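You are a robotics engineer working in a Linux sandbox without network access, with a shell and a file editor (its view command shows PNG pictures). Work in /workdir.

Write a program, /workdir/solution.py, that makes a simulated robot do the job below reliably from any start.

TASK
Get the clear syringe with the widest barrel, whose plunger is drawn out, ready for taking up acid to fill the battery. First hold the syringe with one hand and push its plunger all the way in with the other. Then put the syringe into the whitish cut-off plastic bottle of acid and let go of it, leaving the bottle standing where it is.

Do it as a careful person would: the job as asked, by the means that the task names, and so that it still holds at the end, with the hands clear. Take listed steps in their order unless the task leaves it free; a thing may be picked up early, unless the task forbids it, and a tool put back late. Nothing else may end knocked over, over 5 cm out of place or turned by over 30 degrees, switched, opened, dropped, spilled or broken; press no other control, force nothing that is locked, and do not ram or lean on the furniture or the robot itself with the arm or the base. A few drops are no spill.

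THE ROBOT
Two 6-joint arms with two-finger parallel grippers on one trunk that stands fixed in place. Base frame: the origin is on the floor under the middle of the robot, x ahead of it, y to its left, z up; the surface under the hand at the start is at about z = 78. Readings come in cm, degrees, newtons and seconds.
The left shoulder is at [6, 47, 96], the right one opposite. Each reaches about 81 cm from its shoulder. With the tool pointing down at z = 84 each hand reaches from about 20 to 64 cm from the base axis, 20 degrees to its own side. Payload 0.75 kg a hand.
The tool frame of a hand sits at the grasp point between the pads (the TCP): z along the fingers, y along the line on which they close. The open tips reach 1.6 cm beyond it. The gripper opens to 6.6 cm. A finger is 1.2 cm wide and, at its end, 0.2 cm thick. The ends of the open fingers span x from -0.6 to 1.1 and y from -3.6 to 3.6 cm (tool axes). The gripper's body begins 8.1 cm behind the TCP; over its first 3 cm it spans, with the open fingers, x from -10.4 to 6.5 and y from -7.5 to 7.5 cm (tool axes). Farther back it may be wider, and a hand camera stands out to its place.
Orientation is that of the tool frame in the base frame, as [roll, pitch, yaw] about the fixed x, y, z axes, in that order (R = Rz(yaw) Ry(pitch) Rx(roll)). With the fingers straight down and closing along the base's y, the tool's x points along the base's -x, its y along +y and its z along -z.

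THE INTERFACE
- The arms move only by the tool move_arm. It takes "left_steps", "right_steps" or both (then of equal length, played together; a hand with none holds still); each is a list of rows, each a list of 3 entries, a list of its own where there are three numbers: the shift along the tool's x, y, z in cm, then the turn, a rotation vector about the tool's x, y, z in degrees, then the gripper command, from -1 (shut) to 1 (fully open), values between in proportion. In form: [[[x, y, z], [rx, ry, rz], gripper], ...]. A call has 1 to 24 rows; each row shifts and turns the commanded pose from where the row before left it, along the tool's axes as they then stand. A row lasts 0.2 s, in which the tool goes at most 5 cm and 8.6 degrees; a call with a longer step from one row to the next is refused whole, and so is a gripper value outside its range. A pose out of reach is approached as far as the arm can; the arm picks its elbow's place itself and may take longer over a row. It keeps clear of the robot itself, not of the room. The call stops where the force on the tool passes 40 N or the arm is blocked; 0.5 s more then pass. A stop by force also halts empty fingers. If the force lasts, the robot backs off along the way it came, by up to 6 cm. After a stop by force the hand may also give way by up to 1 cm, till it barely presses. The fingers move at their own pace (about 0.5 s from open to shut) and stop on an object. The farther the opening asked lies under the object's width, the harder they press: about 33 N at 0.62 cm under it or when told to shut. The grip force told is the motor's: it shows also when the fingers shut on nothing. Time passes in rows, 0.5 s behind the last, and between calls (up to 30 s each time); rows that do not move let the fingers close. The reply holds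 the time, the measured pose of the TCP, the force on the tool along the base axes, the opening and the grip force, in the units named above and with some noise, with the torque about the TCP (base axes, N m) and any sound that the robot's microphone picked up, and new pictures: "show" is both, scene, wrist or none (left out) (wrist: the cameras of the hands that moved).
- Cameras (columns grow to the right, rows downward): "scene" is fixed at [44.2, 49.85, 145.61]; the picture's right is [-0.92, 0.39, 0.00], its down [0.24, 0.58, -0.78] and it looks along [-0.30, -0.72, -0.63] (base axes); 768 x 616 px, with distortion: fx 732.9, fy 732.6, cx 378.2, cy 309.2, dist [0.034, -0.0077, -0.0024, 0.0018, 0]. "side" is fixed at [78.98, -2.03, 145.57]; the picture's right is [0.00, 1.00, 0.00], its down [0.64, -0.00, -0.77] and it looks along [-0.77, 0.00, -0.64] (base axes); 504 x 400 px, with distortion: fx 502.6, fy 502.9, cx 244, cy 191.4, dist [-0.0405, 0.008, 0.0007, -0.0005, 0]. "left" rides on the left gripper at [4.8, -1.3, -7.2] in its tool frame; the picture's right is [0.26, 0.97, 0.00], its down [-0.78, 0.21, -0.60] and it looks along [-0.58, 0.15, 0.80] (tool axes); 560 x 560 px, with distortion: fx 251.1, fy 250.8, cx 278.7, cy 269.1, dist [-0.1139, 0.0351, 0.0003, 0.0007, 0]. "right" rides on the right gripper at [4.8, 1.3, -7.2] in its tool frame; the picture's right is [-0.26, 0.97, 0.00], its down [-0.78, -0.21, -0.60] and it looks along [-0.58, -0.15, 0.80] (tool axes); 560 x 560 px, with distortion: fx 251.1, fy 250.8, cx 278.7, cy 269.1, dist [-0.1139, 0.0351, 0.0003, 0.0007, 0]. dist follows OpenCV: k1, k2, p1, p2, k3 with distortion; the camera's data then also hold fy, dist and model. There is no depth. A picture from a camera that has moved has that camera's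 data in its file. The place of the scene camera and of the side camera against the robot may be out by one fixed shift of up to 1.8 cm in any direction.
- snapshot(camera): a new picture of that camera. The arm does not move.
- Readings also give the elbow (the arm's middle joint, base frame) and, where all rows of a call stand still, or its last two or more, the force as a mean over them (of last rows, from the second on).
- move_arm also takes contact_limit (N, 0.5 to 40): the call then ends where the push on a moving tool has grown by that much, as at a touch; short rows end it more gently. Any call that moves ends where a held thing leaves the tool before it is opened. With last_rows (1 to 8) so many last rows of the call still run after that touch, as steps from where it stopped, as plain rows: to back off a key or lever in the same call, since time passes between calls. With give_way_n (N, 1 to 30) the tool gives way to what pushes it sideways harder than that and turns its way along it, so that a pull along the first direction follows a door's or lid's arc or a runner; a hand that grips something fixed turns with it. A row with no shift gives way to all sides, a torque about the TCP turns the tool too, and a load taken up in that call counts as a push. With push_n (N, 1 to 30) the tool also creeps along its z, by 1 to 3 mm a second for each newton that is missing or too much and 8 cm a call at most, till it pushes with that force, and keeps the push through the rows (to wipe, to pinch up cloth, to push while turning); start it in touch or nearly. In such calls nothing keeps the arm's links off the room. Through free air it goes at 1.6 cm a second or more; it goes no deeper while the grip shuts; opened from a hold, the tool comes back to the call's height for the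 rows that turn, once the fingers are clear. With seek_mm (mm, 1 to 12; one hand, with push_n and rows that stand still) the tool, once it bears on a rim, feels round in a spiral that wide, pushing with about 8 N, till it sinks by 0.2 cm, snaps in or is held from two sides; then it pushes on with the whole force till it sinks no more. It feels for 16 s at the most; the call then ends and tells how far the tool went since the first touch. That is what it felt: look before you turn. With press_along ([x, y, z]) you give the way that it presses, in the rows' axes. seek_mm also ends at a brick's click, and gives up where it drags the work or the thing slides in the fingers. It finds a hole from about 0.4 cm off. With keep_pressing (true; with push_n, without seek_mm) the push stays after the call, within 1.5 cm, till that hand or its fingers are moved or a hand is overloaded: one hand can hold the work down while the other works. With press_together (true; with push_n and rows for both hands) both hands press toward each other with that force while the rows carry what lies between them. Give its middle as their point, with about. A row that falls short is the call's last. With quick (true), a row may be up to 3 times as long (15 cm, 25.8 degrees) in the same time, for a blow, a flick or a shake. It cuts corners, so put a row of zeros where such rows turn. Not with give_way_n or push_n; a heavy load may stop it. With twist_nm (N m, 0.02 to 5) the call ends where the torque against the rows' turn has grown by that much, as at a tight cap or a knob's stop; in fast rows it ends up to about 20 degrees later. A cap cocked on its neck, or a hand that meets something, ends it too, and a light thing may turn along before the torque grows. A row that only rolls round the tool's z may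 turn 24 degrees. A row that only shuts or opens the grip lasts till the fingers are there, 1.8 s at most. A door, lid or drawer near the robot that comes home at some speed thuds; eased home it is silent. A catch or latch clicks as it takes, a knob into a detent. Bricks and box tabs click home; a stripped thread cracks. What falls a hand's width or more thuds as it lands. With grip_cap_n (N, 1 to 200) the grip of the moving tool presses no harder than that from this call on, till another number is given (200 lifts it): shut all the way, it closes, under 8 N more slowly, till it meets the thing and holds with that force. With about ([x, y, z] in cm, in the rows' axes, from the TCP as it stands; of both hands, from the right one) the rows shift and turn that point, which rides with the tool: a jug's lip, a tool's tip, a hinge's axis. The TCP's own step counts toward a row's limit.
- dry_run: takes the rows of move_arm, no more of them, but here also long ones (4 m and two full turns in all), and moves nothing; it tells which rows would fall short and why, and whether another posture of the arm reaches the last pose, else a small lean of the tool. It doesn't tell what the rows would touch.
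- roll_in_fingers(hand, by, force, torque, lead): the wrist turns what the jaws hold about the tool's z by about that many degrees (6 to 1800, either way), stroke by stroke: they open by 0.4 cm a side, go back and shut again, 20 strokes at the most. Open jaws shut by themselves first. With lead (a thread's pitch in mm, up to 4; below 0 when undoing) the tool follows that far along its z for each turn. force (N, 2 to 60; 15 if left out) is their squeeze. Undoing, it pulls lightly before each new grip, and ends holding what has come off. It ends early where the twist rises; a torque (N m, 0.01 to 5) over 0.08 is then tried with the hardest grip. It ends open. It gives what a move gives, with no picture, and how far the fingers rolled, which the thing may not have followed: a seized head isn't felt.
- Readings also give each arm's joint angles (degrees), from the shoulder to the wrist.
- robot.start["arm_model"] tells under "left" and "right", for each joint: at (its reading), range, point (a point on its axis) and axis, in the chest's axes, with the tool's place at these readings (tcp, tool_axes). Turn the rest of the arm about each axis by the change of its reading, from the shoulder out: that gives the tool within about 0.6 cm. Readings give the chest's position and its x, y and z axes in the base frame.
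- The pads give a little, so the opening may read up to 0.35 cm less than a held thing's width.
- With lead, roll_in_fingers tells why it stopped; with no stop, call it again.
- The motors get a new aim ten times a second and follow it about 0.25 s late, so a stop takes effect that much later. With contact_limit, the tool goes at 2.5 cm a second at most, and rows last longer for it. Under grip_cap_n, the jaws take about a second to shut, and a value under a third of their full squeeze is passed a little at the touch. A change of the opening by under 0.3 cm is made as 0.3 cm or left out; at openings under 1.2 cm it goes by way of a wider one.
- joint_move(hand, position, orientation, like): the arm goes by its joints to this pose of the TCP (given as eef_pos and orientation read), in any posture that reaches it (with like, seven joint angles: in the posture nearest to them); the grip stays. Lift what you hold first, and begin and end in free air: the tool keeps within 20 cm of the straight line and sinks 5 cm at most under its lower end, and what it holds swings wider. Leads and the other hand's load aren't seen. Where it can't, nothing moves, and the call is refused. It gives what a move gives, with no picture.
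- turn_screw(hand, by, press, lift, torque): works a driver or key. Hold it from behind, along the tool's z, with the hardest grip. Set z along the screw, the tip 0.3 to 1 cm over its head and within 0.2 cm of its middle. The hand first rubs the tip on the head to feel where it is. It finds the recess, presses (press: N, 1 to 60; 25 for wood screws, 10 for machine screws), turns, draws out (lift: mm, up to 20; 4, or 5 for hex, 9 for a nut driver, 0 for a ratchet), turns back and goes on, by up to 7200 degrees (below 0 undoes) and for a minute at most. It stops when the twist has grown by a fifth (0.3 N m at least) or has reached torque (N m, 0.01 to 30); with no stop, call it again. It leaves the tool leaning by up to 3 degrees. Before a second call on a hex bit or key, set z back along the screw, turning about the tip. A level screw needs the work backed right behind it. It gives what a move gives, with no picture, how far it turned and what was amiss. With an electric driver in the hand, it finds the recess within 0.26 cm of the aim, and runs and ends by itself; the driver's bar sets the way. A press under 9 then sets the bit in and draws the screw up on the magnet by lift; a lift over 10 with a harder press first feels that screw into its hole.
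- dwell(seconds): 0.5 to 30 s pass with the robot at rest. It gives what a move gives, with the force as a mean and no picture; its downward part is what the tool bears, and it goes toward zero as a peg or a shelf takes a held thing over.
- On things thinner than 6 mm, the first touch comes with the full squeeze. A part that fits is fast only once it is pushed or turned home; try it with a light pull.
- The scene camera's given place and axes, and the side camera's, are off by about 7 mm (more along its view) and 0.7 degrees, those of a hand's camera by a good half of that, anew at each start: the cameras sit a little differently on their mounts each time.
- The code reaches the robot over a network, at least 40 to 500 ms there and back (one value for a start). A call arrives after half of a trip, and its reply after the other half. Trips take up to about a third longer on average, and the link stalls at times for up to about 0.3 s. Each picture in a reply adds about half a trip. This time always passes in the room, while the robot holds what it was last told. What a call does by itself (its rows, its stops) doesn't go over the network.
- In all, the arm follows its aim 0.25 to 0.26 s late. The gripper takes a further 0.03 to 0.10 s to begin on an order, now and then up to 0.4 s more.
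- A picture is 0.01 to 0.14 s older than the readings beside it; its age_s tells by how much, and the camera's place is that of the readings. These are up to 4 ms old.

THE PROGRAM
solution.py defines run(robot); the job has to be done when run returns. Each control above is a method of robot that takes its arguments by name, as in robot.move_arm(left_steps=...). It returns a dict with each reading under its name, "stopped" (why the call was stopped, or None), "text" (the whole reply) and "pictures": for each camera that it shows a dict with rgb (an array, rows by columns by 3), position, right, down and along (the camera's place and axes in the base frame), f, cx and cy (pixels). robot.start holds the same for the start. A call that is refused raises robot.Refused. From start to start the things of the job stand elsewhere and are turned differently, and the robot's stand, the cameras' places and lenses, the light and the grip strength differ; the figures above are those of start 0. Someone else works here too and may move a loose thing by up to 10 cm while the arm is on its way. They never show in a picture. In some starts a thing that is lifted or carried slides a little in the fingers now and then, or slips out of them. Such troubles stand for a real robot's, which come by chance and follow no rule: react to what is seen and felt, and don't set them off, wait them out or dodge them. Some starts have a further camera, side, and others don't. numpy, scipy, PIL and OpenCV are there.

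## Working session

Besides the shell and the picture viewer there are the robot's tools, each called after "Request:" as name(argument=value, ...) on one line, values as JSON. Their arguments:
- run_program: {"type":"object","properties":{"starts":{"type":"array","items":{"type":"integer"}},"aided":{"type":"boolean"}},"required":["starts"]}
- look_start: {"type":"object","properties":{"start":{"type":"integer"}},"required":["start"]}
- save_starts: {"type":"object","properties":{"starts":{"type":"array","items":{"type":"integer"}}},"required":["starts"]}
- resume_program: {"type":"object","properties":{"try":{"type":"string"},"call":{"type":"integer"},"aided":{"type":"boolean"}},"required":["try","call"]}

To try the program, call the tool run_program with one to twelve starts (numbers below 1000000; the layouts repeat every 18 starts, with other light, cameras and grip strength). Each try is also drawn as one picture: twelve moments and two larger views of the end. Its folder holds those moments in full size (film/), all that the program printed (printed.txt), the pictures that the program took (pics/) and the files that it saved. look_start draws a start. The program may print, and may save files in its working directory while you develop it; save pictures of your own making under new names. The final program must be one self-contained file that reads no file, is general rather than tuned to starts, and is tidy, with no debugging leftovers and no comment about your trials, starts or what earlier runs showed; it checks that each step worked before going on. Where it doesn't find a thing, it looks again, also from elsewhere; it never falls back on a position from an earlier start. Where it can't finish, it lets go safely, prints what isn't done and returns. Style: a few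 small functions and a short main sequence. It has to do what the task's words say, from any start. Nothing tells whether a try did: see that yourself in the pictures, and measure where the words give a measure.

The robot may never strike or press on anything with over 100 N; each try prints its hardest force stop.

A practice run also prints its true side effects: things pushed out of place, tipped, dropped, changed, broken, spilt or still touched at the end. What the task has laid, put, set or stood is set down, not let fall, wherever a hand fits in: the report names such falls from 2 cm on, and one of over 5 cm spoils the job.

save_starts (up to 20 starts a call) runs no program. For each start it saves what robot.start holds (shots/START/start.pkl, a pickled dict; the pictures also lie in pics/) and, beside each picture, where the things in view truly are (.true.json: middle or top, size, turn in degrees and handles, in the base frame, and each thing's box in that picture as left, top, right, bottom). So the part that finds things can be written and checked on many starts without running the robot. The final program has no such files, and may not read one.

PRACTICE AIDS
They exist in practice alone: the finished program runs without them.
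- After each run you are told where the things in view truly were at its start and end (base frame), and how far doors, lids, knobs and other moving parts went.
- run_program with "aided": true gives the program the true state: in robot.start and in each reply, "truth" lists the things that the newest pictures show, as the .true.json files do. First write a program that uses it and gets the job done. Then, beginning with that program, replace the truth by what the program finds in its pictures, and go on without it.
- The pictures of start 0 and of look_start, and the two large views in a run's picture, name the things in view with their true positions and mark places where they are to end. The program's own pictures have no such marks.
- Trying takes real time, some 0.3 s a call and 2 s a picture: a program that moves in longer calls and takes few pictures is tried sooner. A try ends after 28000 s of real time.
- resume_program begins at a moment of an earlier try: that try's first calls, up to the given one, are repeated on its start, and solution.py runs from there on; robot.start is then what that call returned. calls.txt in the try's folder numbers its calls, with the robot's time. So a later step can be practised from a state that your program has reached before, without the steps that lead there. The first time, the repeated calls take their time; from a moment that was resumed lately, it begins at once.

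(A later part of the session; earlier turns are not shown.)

Request:
run_program(starts=[5400,6301,7202,8103,9004,9905,10806,11707,12608])

```text
start 5400: the program ran to its end; ended at 167 s after 116 calls; force stops 0; side effects: none; picture: runs/026_start5400/film.png
truly, at the start (base frame, cm): wide syringe middle [24.6, 6.8, 78.7], turned -156.0 degrees; wide syringe plunger middle [30.8, 9.6, 78.9], slid to 3.5 (shut 0.0, open 4.2); cut-off plastic bottle middle [38.3, -12.6, 84.3], turned -27.0 degrees; white business card middle [51.8, 15.8, 78.0], turned 1.0 degrees; blue and yellow business card middle [51.8, 10.2, 78.0], turned 1.0 degrees; tarnished steel ruler middle [56.8, -15.0, 78.1], turned -91.0 degrees
truly, at the end (base frame, cm): wide syringe middle [38.7, -13.2, 85.3], turned -44.0 degrees; wide syringe plunger middle [36.8, -11.4, 87.3], slid to -0.0 (shut 0.0, open 4.2); cut-off plastic bottle middle [38.3, -12.6, 84.3], turned -27.0 degrees; black meter lead middle [50.1, -47.2, 78.3]; red probe lead middle [50.3, -53.0, 78.2]; voltmeter dial middle [60.2, -46.0, 81.5], turned to 0.0 degrees (shut 0.0, open 55.0); red test probe middle [58.9, -37.3, 78.8], turned -8.0 degrees; voltmeter clip jaw middle [57.1, -33.0, 78.5], turned to -0.0 degrees (shut 0.0, open 27.0); voltmeter clip middle [57.2, -32.0, 78.5], turned 5.0 degrees
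truly, parts that move: wide syringe plunger slides from 0 (shut) to 42 (open) mm: 35 at the start, -0 to 35 on the way, -0 at the end; voltmeter dial turns from 0 (shut) to 55 (open) degrees: 0 at the start, 0 to 0 on the way, 0 at the end; voltmeter clip jaw turns from 0 (shut) to 27 (open) degrees: -0 at the start, -0 to -0 on the way, -0 at the end; tweezers arm turns from 0 (shut) to 5 (open) degrees: -0 at the start, -0 to -0 on the way, -0 at the end
Done: the plunger is in and the syringe is in the bottle.

start 6301: the program ran to its end; ended at 178 s after 119 calls; force stops 0; side effects: none; picture: runs/026_start6301/film.png
truly, at the start (base frame, cm): wide syringe middle [38.6, 0.3, 78.7], turned -103.0 degrees; wide syringe plunger middle [40.1, 6.9, 78.9], slid to 3.5 (shut 0.0, open 4.2); cut-off plastic bottle middle [40.1, -19.1, 84.3], turned -13.0 degrees; blue and yellow business card middle [51.9, 10.1, 78.0], turned 0.0 degrees; white business card middle [51.8, 15.7, 78.0], turned 0.0 degrees; tarnished steel ruler middle [56.8, -15.0, 78.1], turned -91.0 degrees
truly, at the end (base frame, cm): wide syringe middle [40.6, -19.7, 85.4], turned -28.0 degrees; wide syringe plunger middle [38.3, -18.4, 87.3], slid to -0.0 (shut 0.0, open 4.2); cut-off plastic bottle middle [40.1, -19.1, 84.3], turned -13.0 degrees; black meter lead middle [50.1, -47.2, 78.3]; red probe lead middle [50.3, -53.0, 78.2]; voltmeter dial middle [60.2, -46.0, 81.5], turned to 0.0 degrees (shut 0.0, open 55.0); red test probe middle [58.9, -37.3, 78.8], turned -8.0 degrees; voltmeter clip jaw middle [57.1, -33.0, 78.5], turned to -0.0 degrees (shut 0.0, open 27.0); voltmeter clip middle [57.2, -32.0, 78.5], turned 5.0 degrees
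truly, parts that move: wide syringe plunger slides from 0 (shut) to 42 (open) mm: 35 at the start, -0 to 35 on the way, -0 at the end; voltmeter dial turns from 0 (shut) to 55 (open) degrees: 0 at the start, 0 to 0 on the way, 0 at the end; voltmeter clip jaw turns from 0 (shut) to 27 (open) degrees: -0 at the start, -0 to -0 on the way, -0 at the end; tweezers arm turns from 0 (shut) to 5 (open) degrees: -0 at the start, -0 to -0 on the way, -0 at the end
Done: the plunger is in and the syringe is in the bottle.

start 7202: the program ran to its end; ended at 157 s after 116 calls; force stops 0; side effects: none; picture: runs/026_start7202/film.png
truly, at the start (base frame, cm): wide syringe middle [35.9, -4.4, 78.7], turned -82.0 degrees; wide syringe plunger middle [34.9, 2.3, 78.9], slid to 3.5 (shut 0.0, open 4.2); cut-off plastic bottle middle [28.1, -39.8, 84.3], turned 130.0 degrees; blue and yellow business card middle [51.9, 10.1, 78.0], turned 0.0 degrees; white business card middle [51.8, 15.7, 78.0], turned 0.0 degrees; tarnished steel ruler middle [56.8, -15.0, 78.1], turned -91.0 degrees
truly, at the end (base frame, cm): wide syringe middle [28.0, -39.1, 85.4], turned 114.0 degrees; wide syringe plunger middle [29.1, -41.5, 87.4], slid to -0.0 (shut 0.0, open 4.2); cut-off plastic bottle middle [28.1, -39.8, 84.3], turned 130.0 degrees; black meter lead middle [50.1, -47.2, 78.3]; red probe lead middle [50.3, -53.0, 78.2]; voltmeter dial middle [60.2, -46.0, 81.5], turned to 0.0 degrees (shut 0.0, open 55.0); red test probe middle [58.9, -37.3, 78.8], turned -8.0 degrees; voltmeter clip jaw middle [57.1, -33.0, 78.5], turned to -0.0 degrees (shut 0.0, open 27.0); voltmeter clip middle [57.2, -32.0, 78.5], turned 5.0 degrees
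truly, parts that move: wide syringe plunger slides from 0 (shut) to 42 (open) mm: 35 at the start, -0 to 35 on the way, -0 at the end; voltmeter dial turns from 0 (shut) to 55 (open) degrees: 0 at the start, 0 to 0 on the way, 0 at the end; voltmeter clip jaw turns from 0 (shut) to 27 (open) degrees: -0 at the start, -0 to -0 on the way, -0 at the end; tweezers arm turns from 0 (shut) to 5 (open) degrees: -0 at the start, -0 to -0 on the way, -0 at the end
Done: the plunger is in and the syringe is in the bottle.

start 8103: the program ran to its end; ended at 192 s after 118 calls; force stops 0; side effects: none; picture: runs/026_start8103/film.png
truly, at the start (base frame, cm): wide syringe middle [42.6, 14.5, 78.7], turned 73.0 degrees; wide syringe plunger middle [40.7, 8.0, 78.9], slid to 3.5 (shut 0.0, open 4.2); cut-off plastic bottle middle [53.2, -9.8, 84.3], turned 178.0 degrees
truly, at the end (base frame, cm): wide syringe middle [53.8, -9.5, 85.3], turned 13.0 degrees; wide syringe plunger middle [51.3, -10.0, 87.3], slid to -0.0 (shut 0.0, open 4.2); cut-off plastic bottle middle [53.2, -9.8, 84.3], turned 178.0 degrees
truly, parts that move: wide syringe plunger slides from 0 (shut) to 42 (open) mm: 35 at the start, -0 to 35 on the way, -0 at the end; voltmeter clip jaw turns from 0 (shut) to 27 (open) degrees: -0 at the start, -0 to -0 on the way, -0 at the end; voltmeter dial turns from 0 (shut) to 55 (open) degrees: 0 at the start, 0 to 0 on the way, 0 at the end; tweezers arm turns from 0 (shut) to 5 (open) degrees: -0 at the start, -0 to -0 on the way, -0 at the end
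Done: the plunger is in and the syringe is in the bottle.

start 9004: the program ran to its end; ended at 192 s after 120 calls; force stops 0; side effects: none; picture: runs/026_start9004/film.png
truly, at the start (base frame, cm): wide syringe middle [43.2, 4.9, 78.7], turned 112.0 degrees; wide syringe plunger middle [45.8, -1.4, 78.9], slid to 3.5 (shut 0.0, open 4.2); cut-off plastic bottle middle [29.8, -12.1, 84.3], turned 44.0 degrees; blue and yellow business card middle [56.8, 15.2, 78.0], turned 1.0 degrees; white business card middle [56.8, 20.8, 78.0], turned 1.0 degrees
truly, at the end (base frame, cm): wide syringe middle [29.2, -12.4, 85.3], turned -154.0 degrees; wide syringe plunger middle [31.6, -11.2, 87.3], slid to -0.0 (shut 0.0, open 4.2); cut-off plastic bottle middle [29.8, -12.1, 84.3], turned 44.0 degrees; black meter lead middle [55.1, -42.2, 78.3]; red probe lead middle [55.3, -48.0, 78.2]
truly, parts that move: wide syringe plunger slides from 0 (shut) to 42 (open) mm: 35 at the start, -0 to 35 on the way, -0 at the end; voltmeter clip jaw turns from 0 (shut) to 27 (open) degrees: -0 at the start, -0 to -0 on the way, -0 at the end; voltmeter dial turns from 0 (shut) to 55 (open) degrees: 0 at the start, 0 to 0 on the way, 0 at the end; tweezers arm turns from 0 (shut) to 5 (open) degrees: -0 at the start, -0 to -0 on the way, -0 at the end
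Done: the plunger is in and the syringe is in the bottle.

start 9905: the program ran to its end; ended at 156 s after 119 calls; force stops 0; side effects: none; picture: runs/026_start9905/film.png
truly, at the start (base frame, cm): wide syringe middle [45.8, 4.4, 78.7], turned 12.0 degrees; wide syringe plunger middle [39.2, 3.1, 78.9], slid to 3.5 (shut 0.0, open 4.2); cut-off plastic bottle middle [34.0, -25.3, 84.3], turned 8.0 degrees; blue and yellow business card middle [56.9, 10.1, 78.0], turned 0.0 degrees; white business card middle [56.8, 15.7, 78.0], turned 0.0 degrees; tarnished steel ruler middle [61.8, -15.0, 78.1], turned -91.0 degrees
truly, at the end (base frame, cm): wide syringe middle [33.5, -25.8, 85.3], turned -156.0 degrees; wide syringe plunger middle [35.9, -24.8, 87.3], slid to -0.0 (shut 0.0, open 4.2); cut-off plastic bottle middle [34.0, -25.3, 84.3], turned 8.0 degrees; black meter lead middle [55.1, -47.2, 78.3]; red probe lead middle [55.3, -53.0, 78.2]
truly, parts that move: wide syringe plunger slides from 0 (shut) to 42 (open) mm: 35 at the start, -0 to 35 on the way, -0 at the end; voltmeter clip jaw turns from 0 (shut) to 27 (open) degrees: -0 at the start, -0 to -0 on the way, -0 at the end; tweezers arm turns from 0 (shut) to 5 (open) degrees: -0 at the start, -0 to -0 on the way, -0 at the end; voltmeter dial turns from 0 (shut) to 55 (open) degrees: 0 at the start, 0 to 0 on the way, 0 at the end
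Done: the plunger is in and the syringe is in the bottle.

start 10806: the program ran to its end; ended at 179 s after 121 calls; force stops 0; side effects: none; picture: runs/026_start10806/film.png
truly, at the start (base frame, cm): wide syringe middle [24.5, -8.0, 78.7], turned -101.0 degrees; wide syringe plunger middle [25.8, -1.4, 78.9], slid to 3.5 (shut 0.0, open 4.2); cut-off plastic bottle middle [35.5, -17.2, 84.3], turned -78.0 degrees; blue and yellow business card middle [51.9, 5.1, 78.0], turned 0.0 degrees; white business card middle [51.8, 10.7, 78.0], turned 0.0 degrees; tarnished steel ruler middle [56.8, -20.0, 78.1], turned -91.0 degrees; voltmeter clip middle [57.2, -37.0, 78.5], turned 5.0 degrees
truly, at the end (base frame, cm): wide syringe middle [35.2, -17.9, 85.3], turned -93.0 degrees; wide syringe plunger middle [35.3, -15.3, 87.3], slid to -0.0 (shut 0.0, open 4.2); cut-off plastic bottle middle [35.5, -17.2, 84.3], turned -78.0 degrees; black meter lead middle [50.1, -52.2, 78.3]; red probe lead middle [50.3, -58.0, 78.2]; voltmeter clip jaw middle [57.1, -38.0, 78.5], turned to -0.0 degrees (shut 0.0, open 27.0); voltmeter clip middle [57.2, -37.0, 78.5], turned 5.0 degrees; red test probe middle [58.9, -42.3, 78.8], turned -8.0 degrees; voltmeter dial middle [60.2, -51.0, 81.5], turned to 0.0 degrees (shut 0.0, open 55.0)
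truly, parts that move: wide syringe plunger slides from 0 (shut) to 42 (open) mm: 35 at the start, -0 to 35 on the way, -0 at the end; voltmeter clip jaw turns from 0 (shut) to 27 (open) degrees: -0 at the start, -0 to -0 on the way, -0 at the end; tweezers arm turns from 0 (shut) to 5 (open) degrees: -0 at the start, -0 to -0 on the way, -0 at the end; voltmeter dial turns from 0 (shut) to 55 (open) degrees: 0 at the start, 0 to 0 on the way, 0 at the end
Done: the plunger is in and the syringe is in the bottle.

start 11707: the program ran to its end; ended at 188 s after 119 calls; force stops 0; side effects: none; picture: runs/026_start11707/film.png
truly, at the start (base frame, cm): wide syringe middle [41.2, 3.3, 78.7], turned -82.0 degrees; wide syringe plunger middle [40.3, 10.0, 78.9], slid to 3.5 (shut 0.0, open 4.2); cut-off plastic bottle middle [42.9, -19.7, 84.3], turned -85.0 degrees
truly, at the end (base frame, cm): wide syringe middle [42.7, -20.4, 85.2], turned -101.0 degrees; wide syringe plunger middle [43.2, -17.8, 87.2], slid to -0.0 (shut 0.0, open 4.2); cut-off plastic bottle middle [42.9, -19.7, 84.3], turned -85.0 degrees; black meter lead middle [55.1, -42.2, 78.3]; red probe lead middle [55.3, -48.0, 78.2]
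truly, parts that move: wide syringe plunger slides from 0 (shut) to 42 (open) mm: 35 at the start, -0 to 35 on the way, -0 at the end; tweezers arm turns from 0 (shut) to 5 (open) degrees: -0 at the start, -0 to -0 on the way, -0 at the end; voltmeter clip jaw turns from 0 (shut) to 27 (open) degrees: -0 at the start, -0 to -0 on the way, -0 at the end; voltmeter dial turns from 0 (shut) to 55 (open) degrees: 0 at the start, 0 to 0 on the way, 0 at the end
Done: the plunger is in and the syringe is in the bottle.

start 12608: the program ran to its end; ended at 170 s after 123 calls; force stops 0; side effects: none; picture: runs/026_start12608/film.png
truly, at the start (base frame, cm): wide syringe middle [27.6, 23.0, 78.7], turned 156.0 degrees; wide syringe plunger middle [33.8, 20.2, 78.9], slid to 3.5 (shut 0.0, open 4.2); cut-off plastic bottle middle [40.6, 10.5, 84.3], turned -90.0 degrees; black meter lead middle [50.1, -47.2, 78.3]; red probe lead middle [50.3, -53.0, 78.2]
truly, at the end (base frame, cm): wide syringe middle [40.9, 11.1, 85.3], turned 72.0 degrees; wide syringe plunger middle [40.1, 8.6, 87.2], slid to -0.0 (shut 0.0, open 4.2); cut-off plastic bottle middle [40.6, 10.5, 84.3], turned -90.0 degrees; black meter lead middle [50.1, -47.2, 78.3]; red probe lead middle [50.3, -53.0, 78.2]; voltmeter dial middle [60.2, -46.0, 81.5], turned to 0.0 degrees (shut 0.0, open 55.0); red test probe middle [58.9, -37.3, 78.8], turned -8.0 degrees; voltmeter clip jaw middle [57.1, -33.0, 78.5], turned to -0.0 degrees (shut 0.0, open 27.0); voltmeter clip middle [57.2, -32.0, 78.5], turned 5.0 degrees
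truly, parts that move: wide syringe plunger slides from 0 (shut) to 42 (open) mm: 35 at the start, -0 to 35 on the way, -0 at the end; voltmeter dial turns from 0 (shut) to 55 (open) degrees: 0 at the start, 0 to 0 on the way, 0 at the end; voltmeter clip jaw turns from 0 (shut) to 27 (open) degrees: -0 at the start, -0 to -0 on the way, -0 at the end; tweezers arm turns from 0 (shut) to 5 (open) degrees: -0 at the start, -0 to -0 on the way, -0 at the end
Done: the plunger is in and the syringe is in the bottle.
```

Request:
run_program(starts=[180009,270010,360011,450012,540013,630014,720015,810016,900017])

```text
start 180009: the program ran to its end; ended at 192 s after 120 calls; force stops 0; side effects: none; picture: runs/027_start180009/film.png
truly, at the start (base frame, cm): wide syringe middle [37.0, 2.7, 78.7], turned -130.0 degrees; wide syringe plunger middle [41.4, 8.0, 78.9], slid to 3.5 (shut 0.0, open 4.2); cut-off plastic bottle middle [39.3, -16.5, 84.3], turned 104.0 degrees; blue and yellow business card middle [51.9, 10.1, 78.0], turned 0.0 degrees; white business card middle [51.8, 15.7, 78.0], turned 0.0 degrees; tarnished steel ruler middle [56.8, -15.0, 78.1], turned -91.0 degrees
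truly, at the end (base frame, cm): wide syringe middle [38.8, -16.0, 85.3], turned 122.0 degrees; wide syringe plunger middle [40.2, -18.2, 87.2], slid to -0.0 (shut 0.0, open 4.2); cut-off plastic bottle middle [39.3, -16.5, 84.3], turned 104.0 degrees; black meter lead middle [50.1, -47.2, 78.3]; red probe lead middle [50.3, -53.0, 78.2]; voltmeter dial middle [60.2, -46.0, 81.5], turned to 0.0 degrees (shut 0.0, open 55.0); red test probe middle [58.9, -37.3, 78.8], turned -8.0 degrees; voltmeter clip jaw middle [57.1, -33.0, 78.5], turned to -0.0 degrees (shut 0.0, open 27.0)
truly, parts that move: wide syringe plunger slides from 0 (shut) to 42 (open) mm: 35 at the start, -0 to 35 on the way, -0 at the end; voltmeter clip jaw turns from 0 (shut) to 27 (open) degrees: -0 at the start, -0 to -0 on the way, -0 at the end; voltmeter dial turns from 0 (shut) to 55 (open) degrees: 0 at the start, 0 to 0 on the way, 0 at the end; tweezers arm turns from 0 (shut) to 5 (open) degrees: -0 at the start, -0 to -0 on the way, -0 at the end
Done: the plunger is in and the syringe is in the bottle.

start 270010: the program ran to its end; ended at 181 s after 121 calls; force stops 0; side effects: none; picture: runs/027_start270010/film.png
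truly, at the start (base frame, cm): wide syringe middle [46.4, 0.0, 78.7], turned 136.0 degrees; wide syringe plunger middle [51.2, -4.7, 78.9], slid to 3.5 (shut 0.0, open 4.2); cut-off plastic bottle middle [46.1, -29.3, 84.3], turned -70.0 degrees; blue and yellow business card middle [56.9, 15.1, 78.0], turned 0.0 degrees; white business card middle [56.8, 20.7, 78.0], turned 0.0 degrees; voltmeter clip middle [62.2, -27.0, 78.5], turned 5.0 degrees; tarnished steel ruler middle [61.8, -10.0, 78.1], turned -91.0 degrees; voltmeter clip jaw middle [62.1, -28.0, 78.5], turned to -0.0 degrees (shut 0.0, open 27.0)
truly, at the end (base frame, cm): wide syringe middle [45.4, -29.1, 84.7], turned -165.0 degrees; wide syringe plunger middle [47.2, -28.6, 87.5], slid to 0.0 (shut 0.0, open 4.2); cut-off plastic bottle middle [46.1, -29.3, 84.3], turned -70.0 degrees; black meter lead middle [55.1, -42.2, 78.3]; red probe lead middle [55.3, -48.0, 78.2]
truly, parts that move: wide syringe plunger slides from 0 (shut) to 42 (open) mm: 35 at the start, -0 to 35 on the way, 0 at the end; voltmeter clip jaw turns from 0 (shut) to 27 (open) degrees: -0 at the start, -0 to -0 on the way, -0 at the end; voltmeter dial turns from 0 (shut) to 55 (open) degrees: 0 at the start, 0 to 0 on the way, 0 at the end; tweezers arm turns from 0 (shut) to 5 (open) degrees: -0 at the start, -0 to -0 on the way, -0 at the end
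Done: the plunger is in and the syringe is in the bottle.

start 360011: the program ran to its end; ended at 186 s after 117 calls; force stops 0; side effects: none; picture: runs/027_start360011/film.png
truly, at the start (base frame, cm): wide syringe middle [28.8, -12.1, 78.7], turned -135.0 degrees; wide syringe plunger middle [33.6, -7.3, 78.9], slid to 3.5 (shut 0.0, open 4.2); cut-off plastic bottle middle [34.9, -25.0, 84.3], turned -15.0 degrees; blue and yellow business card middle [51.9, 5.1, 78.0], turned 0.0 degrees; white business card middle [51.8, 10.7, 78.0], turned 0.0 degrees; voltmeter clip middle [57.2, -37.0, 78.5], turned 5.0 degrees; voltmeter clip jaw middle [57.1, -38.0, 78.5], turned to -0.0 degrees (shut 0.0, open 27.0); black meter lead middle [50.1, -52.2, 78.3]; red test probe middle [58.9, -42.3, 78.8], turned -8.0 degrees; tarnished steel ruler middle [56.8, -20.0, 78.1], turned -91.0 degrees; voltmeter dial middle [60.2, -51.0, 81.5], turned to 0.0 degrees (shut 0.0, open 55.0); red probe lead middle [50.3, -58.0, 78.2]
truly, at the end (base frame, cm): wide syringe middle [34.2, -25.3, 85.3], turned -180.0 degrees; wide syringe plunger middle [36.8, -25.3, 87.3], slid to -0.0 (shut 0.0, open 4.2); cut-off plastic bottle middle [34.9, -25.0, 84.3], turned -15.0 degrees; black meter lead middle [50.1, -52.2, 78.3]; red probe lead middle [50.3, -58.0, 78.2]; voltmeter clip jaw middle [57.1, -38.0, 78.5], turned to -0.0 degrees (shut 0.0, open 27.0); voltmeter clip middle [57.2, -37.0, 78.5], turned 5.0 degrees; red test probe middle [58.9, -42.3, 78.8], turned -8.0 degrees; voltmeter dial middle [60.2, -51.0, 81.5], turned to 0.0 degrees (shut 0.0, open 55.0)
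truly, parts that move: wide syringe plunger slides from 0 (shut) to 42 (open) mm: 35 at the start, -0 to 35 on the way, -0 at the end; voltmeter clip jaw turns from 0 (shut) to 27 (open) degrees: -0 at the start, -0 to -0 on the way, -0 at the end; voltmeter dial turns from 0 (shut) to 55 (open) degrees: 0 at the start, 0 to 0 on the way, 0 at the end; fan switch turns from -12 (shut) to 12 (open) degrees: -12 at the start, -12 to -12 on the way, -12 at the end; tweezers arm turns from 0 (shut) to 5 (open) degrees: -0 at the start, -0 to -0 on the way, -0 at the end
Done: the plunger is in and the syringe is in the bottle.

start 450012: the program ran to its end; ended at 180 s after 118 calls; force stops 0; side effects: none; picture: runs/027_start450012/film.png
truly, at the start (base frame, cm): wide syringe middle [25.0, 3.3, 78.7], turned 79.0 degrees; wide syringe plunger middle [23.7, -3.3, 78.9], slid to 3.5 (shut 0.0, open 4.2); cut-off plastic bottle middle [39.6, -17.7, 84.3], turned 90.0 degrees; voltmeter clip middle [57.2, -27.0, 78.5], turned 5.0 degrees; voltmeter clip jaw middle [57.1, -28.0, 78.5], turned to -0.0 degrees (shut 0.0, open 27.0); black meter lead middle [50.1, -42.2, 78.3]; red test probe middle [58.9, -32.3, 78.8], turned -8.0 degrees; blue and yellow business card middle [51.8, 15.2, 78.0], turned 1.0 degrees; voltmeter dial middle [60.2, -41.0, 81.5], turned to 0.0 degrees (shut 0.0, open 55.0); tarnished steel ruler middle [56.8, -10.0, 78.1], turned -91.0 degrees; white business card middle [51.8, 20.8, 78.0], turned 1.0 degrees; red probe lead middle [50.3, -48.0, 78.2]
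truly, at the end (base frame, cm): wide syringe middle [39.3, -18.3, 85.4], turned -107.0 degrees; wide syringe plunger middle [40.1, -15.8, 87.3], slid to -0.0 (shut 0.0, open 4.2); cut-off plastic bottle middle [39.6, -17.7, 84.3], turned 90.0 degrees; black meter lead middle [50.1, -42.2, 78.3]; red probe lead middle [50.3, -48.0, 78.2]; voltmeter dial middle [60.2, -41.0, 81.5], turned to 0.0 degrees (shut 0.0, open 55.0)
truly, parts that move: wide syringe plunger slides from 0 (shut) to 42 (open) mm: 35 at the start, -0 to 35 on the way, -0 at the end; voltmeter clip jaw turns from 0 (shut) to 27 (open) degrees: -0 at the start, -0 to -0 on the way, -0 at the end; voltmeter dial turns from 0 (shut) to 55 (open) degrees: 0 at the start, 0 to 0 on the way, 0 at the end; fan switch turns from -12 (shut) to 12 (open) degrees: -12 at the start, -12 to -12 on the way, -12 at the end; tweezers arm turns from 0 (shut) to 5 (open) degrees: -0 at the start, -0 to -0 on the way, -0 at the end
Done: the plunger is in and the syringe is in the bottle.

start 540013: the program ran to its end; ended at 171 s after 118 calls; force stops 0; side effects: none; picture: runs/027_start540013/film.png
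truly, at the start (base frame, cm): wide syringe middle [44.2, 1.0, 78.7], turned -88.0 degrees; wide syringe plunger middle [44.0, 7.8, 78.9], slid to 3.5 (shut 0.0, open 4.2); cut-off plastic bottle middle [37.7, -22.7, 84.3], turned -178.0 degrees; white business card middle [56.8, 15.7, 78.0], turned 0.0 degrees; blue and yellow business card middle [56.9, 10.1, 78.0], turned 0.0 degrees
truly, at the end (base frame, cm): wide syringe middle [37.1, -23.0, 85.3], turned -160.0 degrees; wide syringe plunger middle [39.6, -22.1, 87.3], slid to -0.0 (shut 0.0, open 4.2); cut-off plastic bottle middle [37.7, -22.7, 84.3], turned -178.0 degrees; black meter lead middle [55.1, -47.2, 78.3]; red probe lead middle [55.3, -53.0, 78.2]
truly, parts that move: wide syringe plunger slides from 0 (shut) to 42 (open) mm: 35 at the start, -0 to 35 on the way, -0 at the end; voltmeter clip jaw turns from 0 (shut) to 27 (open) degrees: -0 at the start, -0 to -0 on the way, -0 at the end; tweezers arm turns from 0 (shut) to 5 (open) degrees: -0 at the start, -0 to -0 on the way, -0 at the end; voltmeter dial turns from 0 (shut) to 55 (open) degrees: 0 at the start, 0 to 0 on the way, 0 at the end
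Done: the plunger is in and the syringe is in the bottle.

start 630014: the program ran to its end; ended at 173 s after 118 calls; force stops 0; side effects: none; picture: runs/027_start630014/film.png
truly, at the start (base frame, cm): wide syringe middle [31.0, 18.4, 78.7], turned 174.0 degrees; wide syringe plunger middle [37.8, 17.7, 78.9], slid to 3.5 (shut 0.0, open 4.2); cut-off plastic bottle middle [41.7, -21.2, 84.3], turned -47.0 degrees; white business card middle [51.8, 20.7, 78.0], turned 0.0 degrees; blue and yellow business card middle [51.9, 15.1, 78.0], turned 0.0 degrees; tarnished steel ruler middle [56.8, -10.0, 78.1], turned -91.0 degrees; open motorcycle battery middle [66.1, 24.7, 82.4], turned -91.0 degrees; blue T-handle wrench middle [61.4, 28.3, 78.6], turned -114.0 degrees
truly, at the end (base frame, cm): wide syringe middle [41.1, -21.3, 85.1], turned 171.0 degrees; wide syringe plunger middle [43.4, -21.7, 87.3], slid to -0.0 (shut 0.0, open 4.2); cut-off plastic bottle middle [41.7, -21.2, 84.3], turned -47.0 degrees; black meter lead middle [50.1, -42.2, 78.3]; red probe lead middle [50.3, -48.0, 78.2]; voltmeter dial middle [60.2, -41.0, 81.5], turned to 0.0 degrees (shut 0.0, open 55.0)
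truly, parts that move: wide syringe plunger slides from 0 (shut) to 42 (open) mm: 35 at the start, -0 to 35 on the way, -0 at the end; voltmeter clip jaw turns from 0 (shut) to 27 (open) degrees: -0 at the start, -0 to -0 on the way, -0 at the end; tweezers arm turns from 0 (shut) to 5 (open) degrees: -0 at the start, -0 to -0 on the way, -0 at the end; voltmeter dial turns from 0 (shut) to 55 (open) degrees: 0 at the start, 0 to 0 on the way, 0 at the end; fan switch turns from -12 (shut) to 12 (open) degrees: -12 at the start, -12 to -12 on the way, -12 at the end
Done: the plunger is in and the syringe is in the bottle.

start 720015: the program ran to its end; ended at 161 s after 121 calls; force stops 0; side effects: none; picture: runs/027_start720015/film.png
truly, at the start (base frame, cm): wide syringe middle [40.2, 8.2, 78.7], turned -44.0 degrees; wide syringe plunger middle [35.4, 12.9, 78.9], slid to 3.5 (shut 0.0, open 4.2); cut-off plastic bottle middle [42.3, -18.0, 84.3], turned -127.0 degrees
truly, at the end (base frame, cm): wide syringe middle [41.7, -18.3, 85.3], turned -145.0 degrees; wide syringe plunger middle [43.9, -16.8, 87.3], slid to -0.0 (shut 0.0, open 4.2); cut-off plastic bottle middle [42.3, -18.0, 84.3], turned -127.0 degrees
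truly, parts that move: wide syringe plunger slides from 0 (shut) to 42 (open) mm: 35 at the start, -0 to 35 on the way, -0 at the end; voltmeter clip jaw turns from 0 (shut) to 27 (open) degrees: -0 at the start, -0 to -0 on the way, -0 at the end; voltmeter dial turns from 0 (shut) to 55 (open) degrees: 0 at the start, 0 to 0 on the way, 0 at the end; tweezers arm turns from 0 (shut) to 5 (open) degrees: -0 at the start, -0 to -0 on the way, -0 at the end
Done: the plunger is in and the syringe is in the bottle.

start 810016: the program ran to its end; ended at 164 s after 122 calls; force stops 0; side effects: none; picture: runs/027_start810016/film.png
truly, at the start (base frame, cm): wide syringe middle [53.2, 8.9, 78.7], turned -7.0 degrees; wide syringe plunger middle [46.5, 9.7, 78.9], slid to 3.5 (shut 0.0, open 4.2); cut-off plastic bottle middle [60.3, -11.7, 84.3], turned -73.0 degrees
truly, at the end (base frame, cm): wide syringe middle [60.5, -11.0, 85.3], turned 92.0 degrees; wide syringe plunger middle [60.6, -13.6, 87.3], slid to -0.0 (shut 0.0, open 4.2); cut-off plastic bottle middle [60.3, -11.7, 84.3], turned -73.0 degrees
truly, parts that move: wide syringe plunger slides from 0 (shut) to 42 (open) mm: 35 at the start, -0 to 35 on the way, -0 at the end; voltmeter clip jaw turns from 0 (shut) to 27 (open) degrees: -0 at the start, -0 to -0 on the way, -0 at the end; tweezers arm turns from 0 (shut) to 5 (open) degrees: -0 at the start, -0 to -0 on the way, -0 at the end
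Done: the plunger is in and the syringe is in the bottle.

start 900017: the program ran to its end; ended at 156 s after 119 calls; force stops 0; side effects: none; picture: runs/027_start900017/film.png
truly, at the start (base frame, cm): wide syringe middle [31.6, 6.1, 78.7], turned 68.0 degrees; wide syringe plunger middle [29.0, -0.2, 78.9], slid to 3.5 (shut 0.0, open 4.2); cut-off plastic bottle middle [33.2, -16.2, 84.3], turned -91.0 degrees; blue and yellow business card middle [51.8, 10.2, 78.0], turned 1.0 degrees; white business card middle [51.8, 15.8, 78.0], turned 1.0 degrees; tarnished steel ruler middle [56.8, -15.0, 78.1], turned -91.0 degrees; voltmeter clip middle [57.2, -32.0, 78.5], turned 5.0 degrees; voltmeter clip jaw middle [57.1, -33.0, 78.5], turned to -0.0 degrees (shut 0.0, open 27.0)
truly, at the end (base frame, cm): wide syringe middle [32.8, -16.8, 85.3], turned -107.0 degrees; wide syringe plunger middle [33.5, -14.3, 87.3], slid to -0.0 (shut 0.0, open 4.2); cut-off plastic bottle middle [33.2, -16.2, 84.3], turned -91.0 degrees; black meter lead middle [50.1, -47.2, 78.3]; red probe lead middle [50.3, -53.0, 78.2]; voltmeter dial middle [60.2, -46.0, 81.5], turned to 0.0 degrees (shut 0.0, open 55.0); red test probe middle [58.9, -37.3, 78.8], turned -8.0 degrees; voltmeter clip jaw middle [57.1, -33.0, 78.5], turned to -0.0 degrees (shut 0.0, open 27.0); voltmeter clip middle [57.2, -32.0, 78.5], turned 5.0 degrees
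truly, parts that move: wide syringe plunger slides from 0 (shut) to 42 (open) mm: 35 at the start, -0 to 35 on the way, -0 at the end; voltmeter clip jaw turns from 0 (shut) to 27 (open) degrees: -0 at the start, -0 to -0 on the way, -0 at the end; tweezers arm turns from 0 (shut) to 5 (open) degrees: -0 at the start, -0 to -0 on the way, -0 at the end; voltmeter dial turns from 0 (shut) to 55 (open) degrees: 0 at the start, 0 to 0 on the way, 0 at the end
Done: the plunger is in and the syringe is in the bottle.
```

View /workdir/runs/026_start12608/film.png

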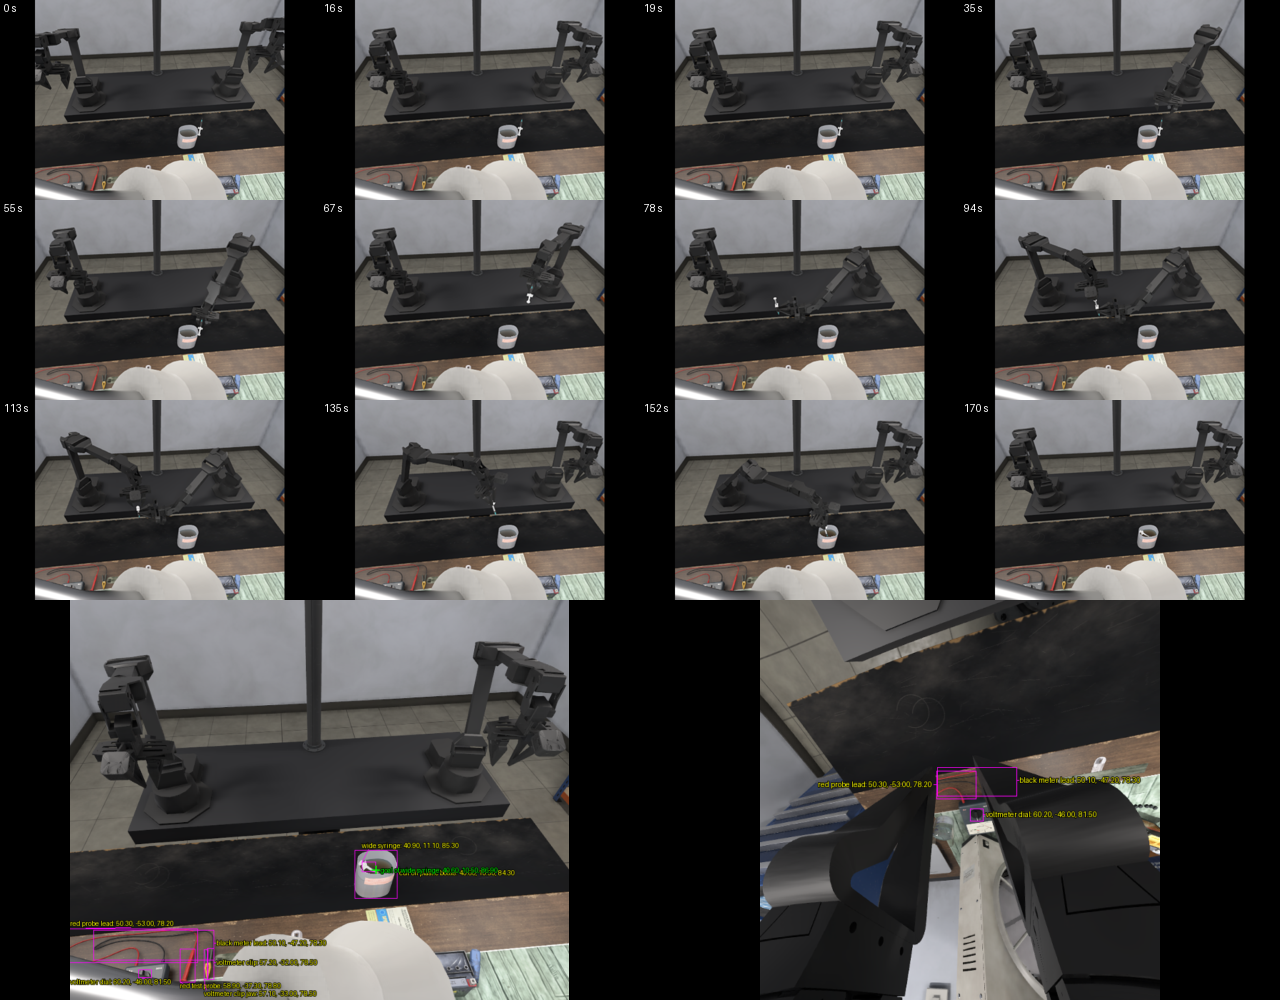

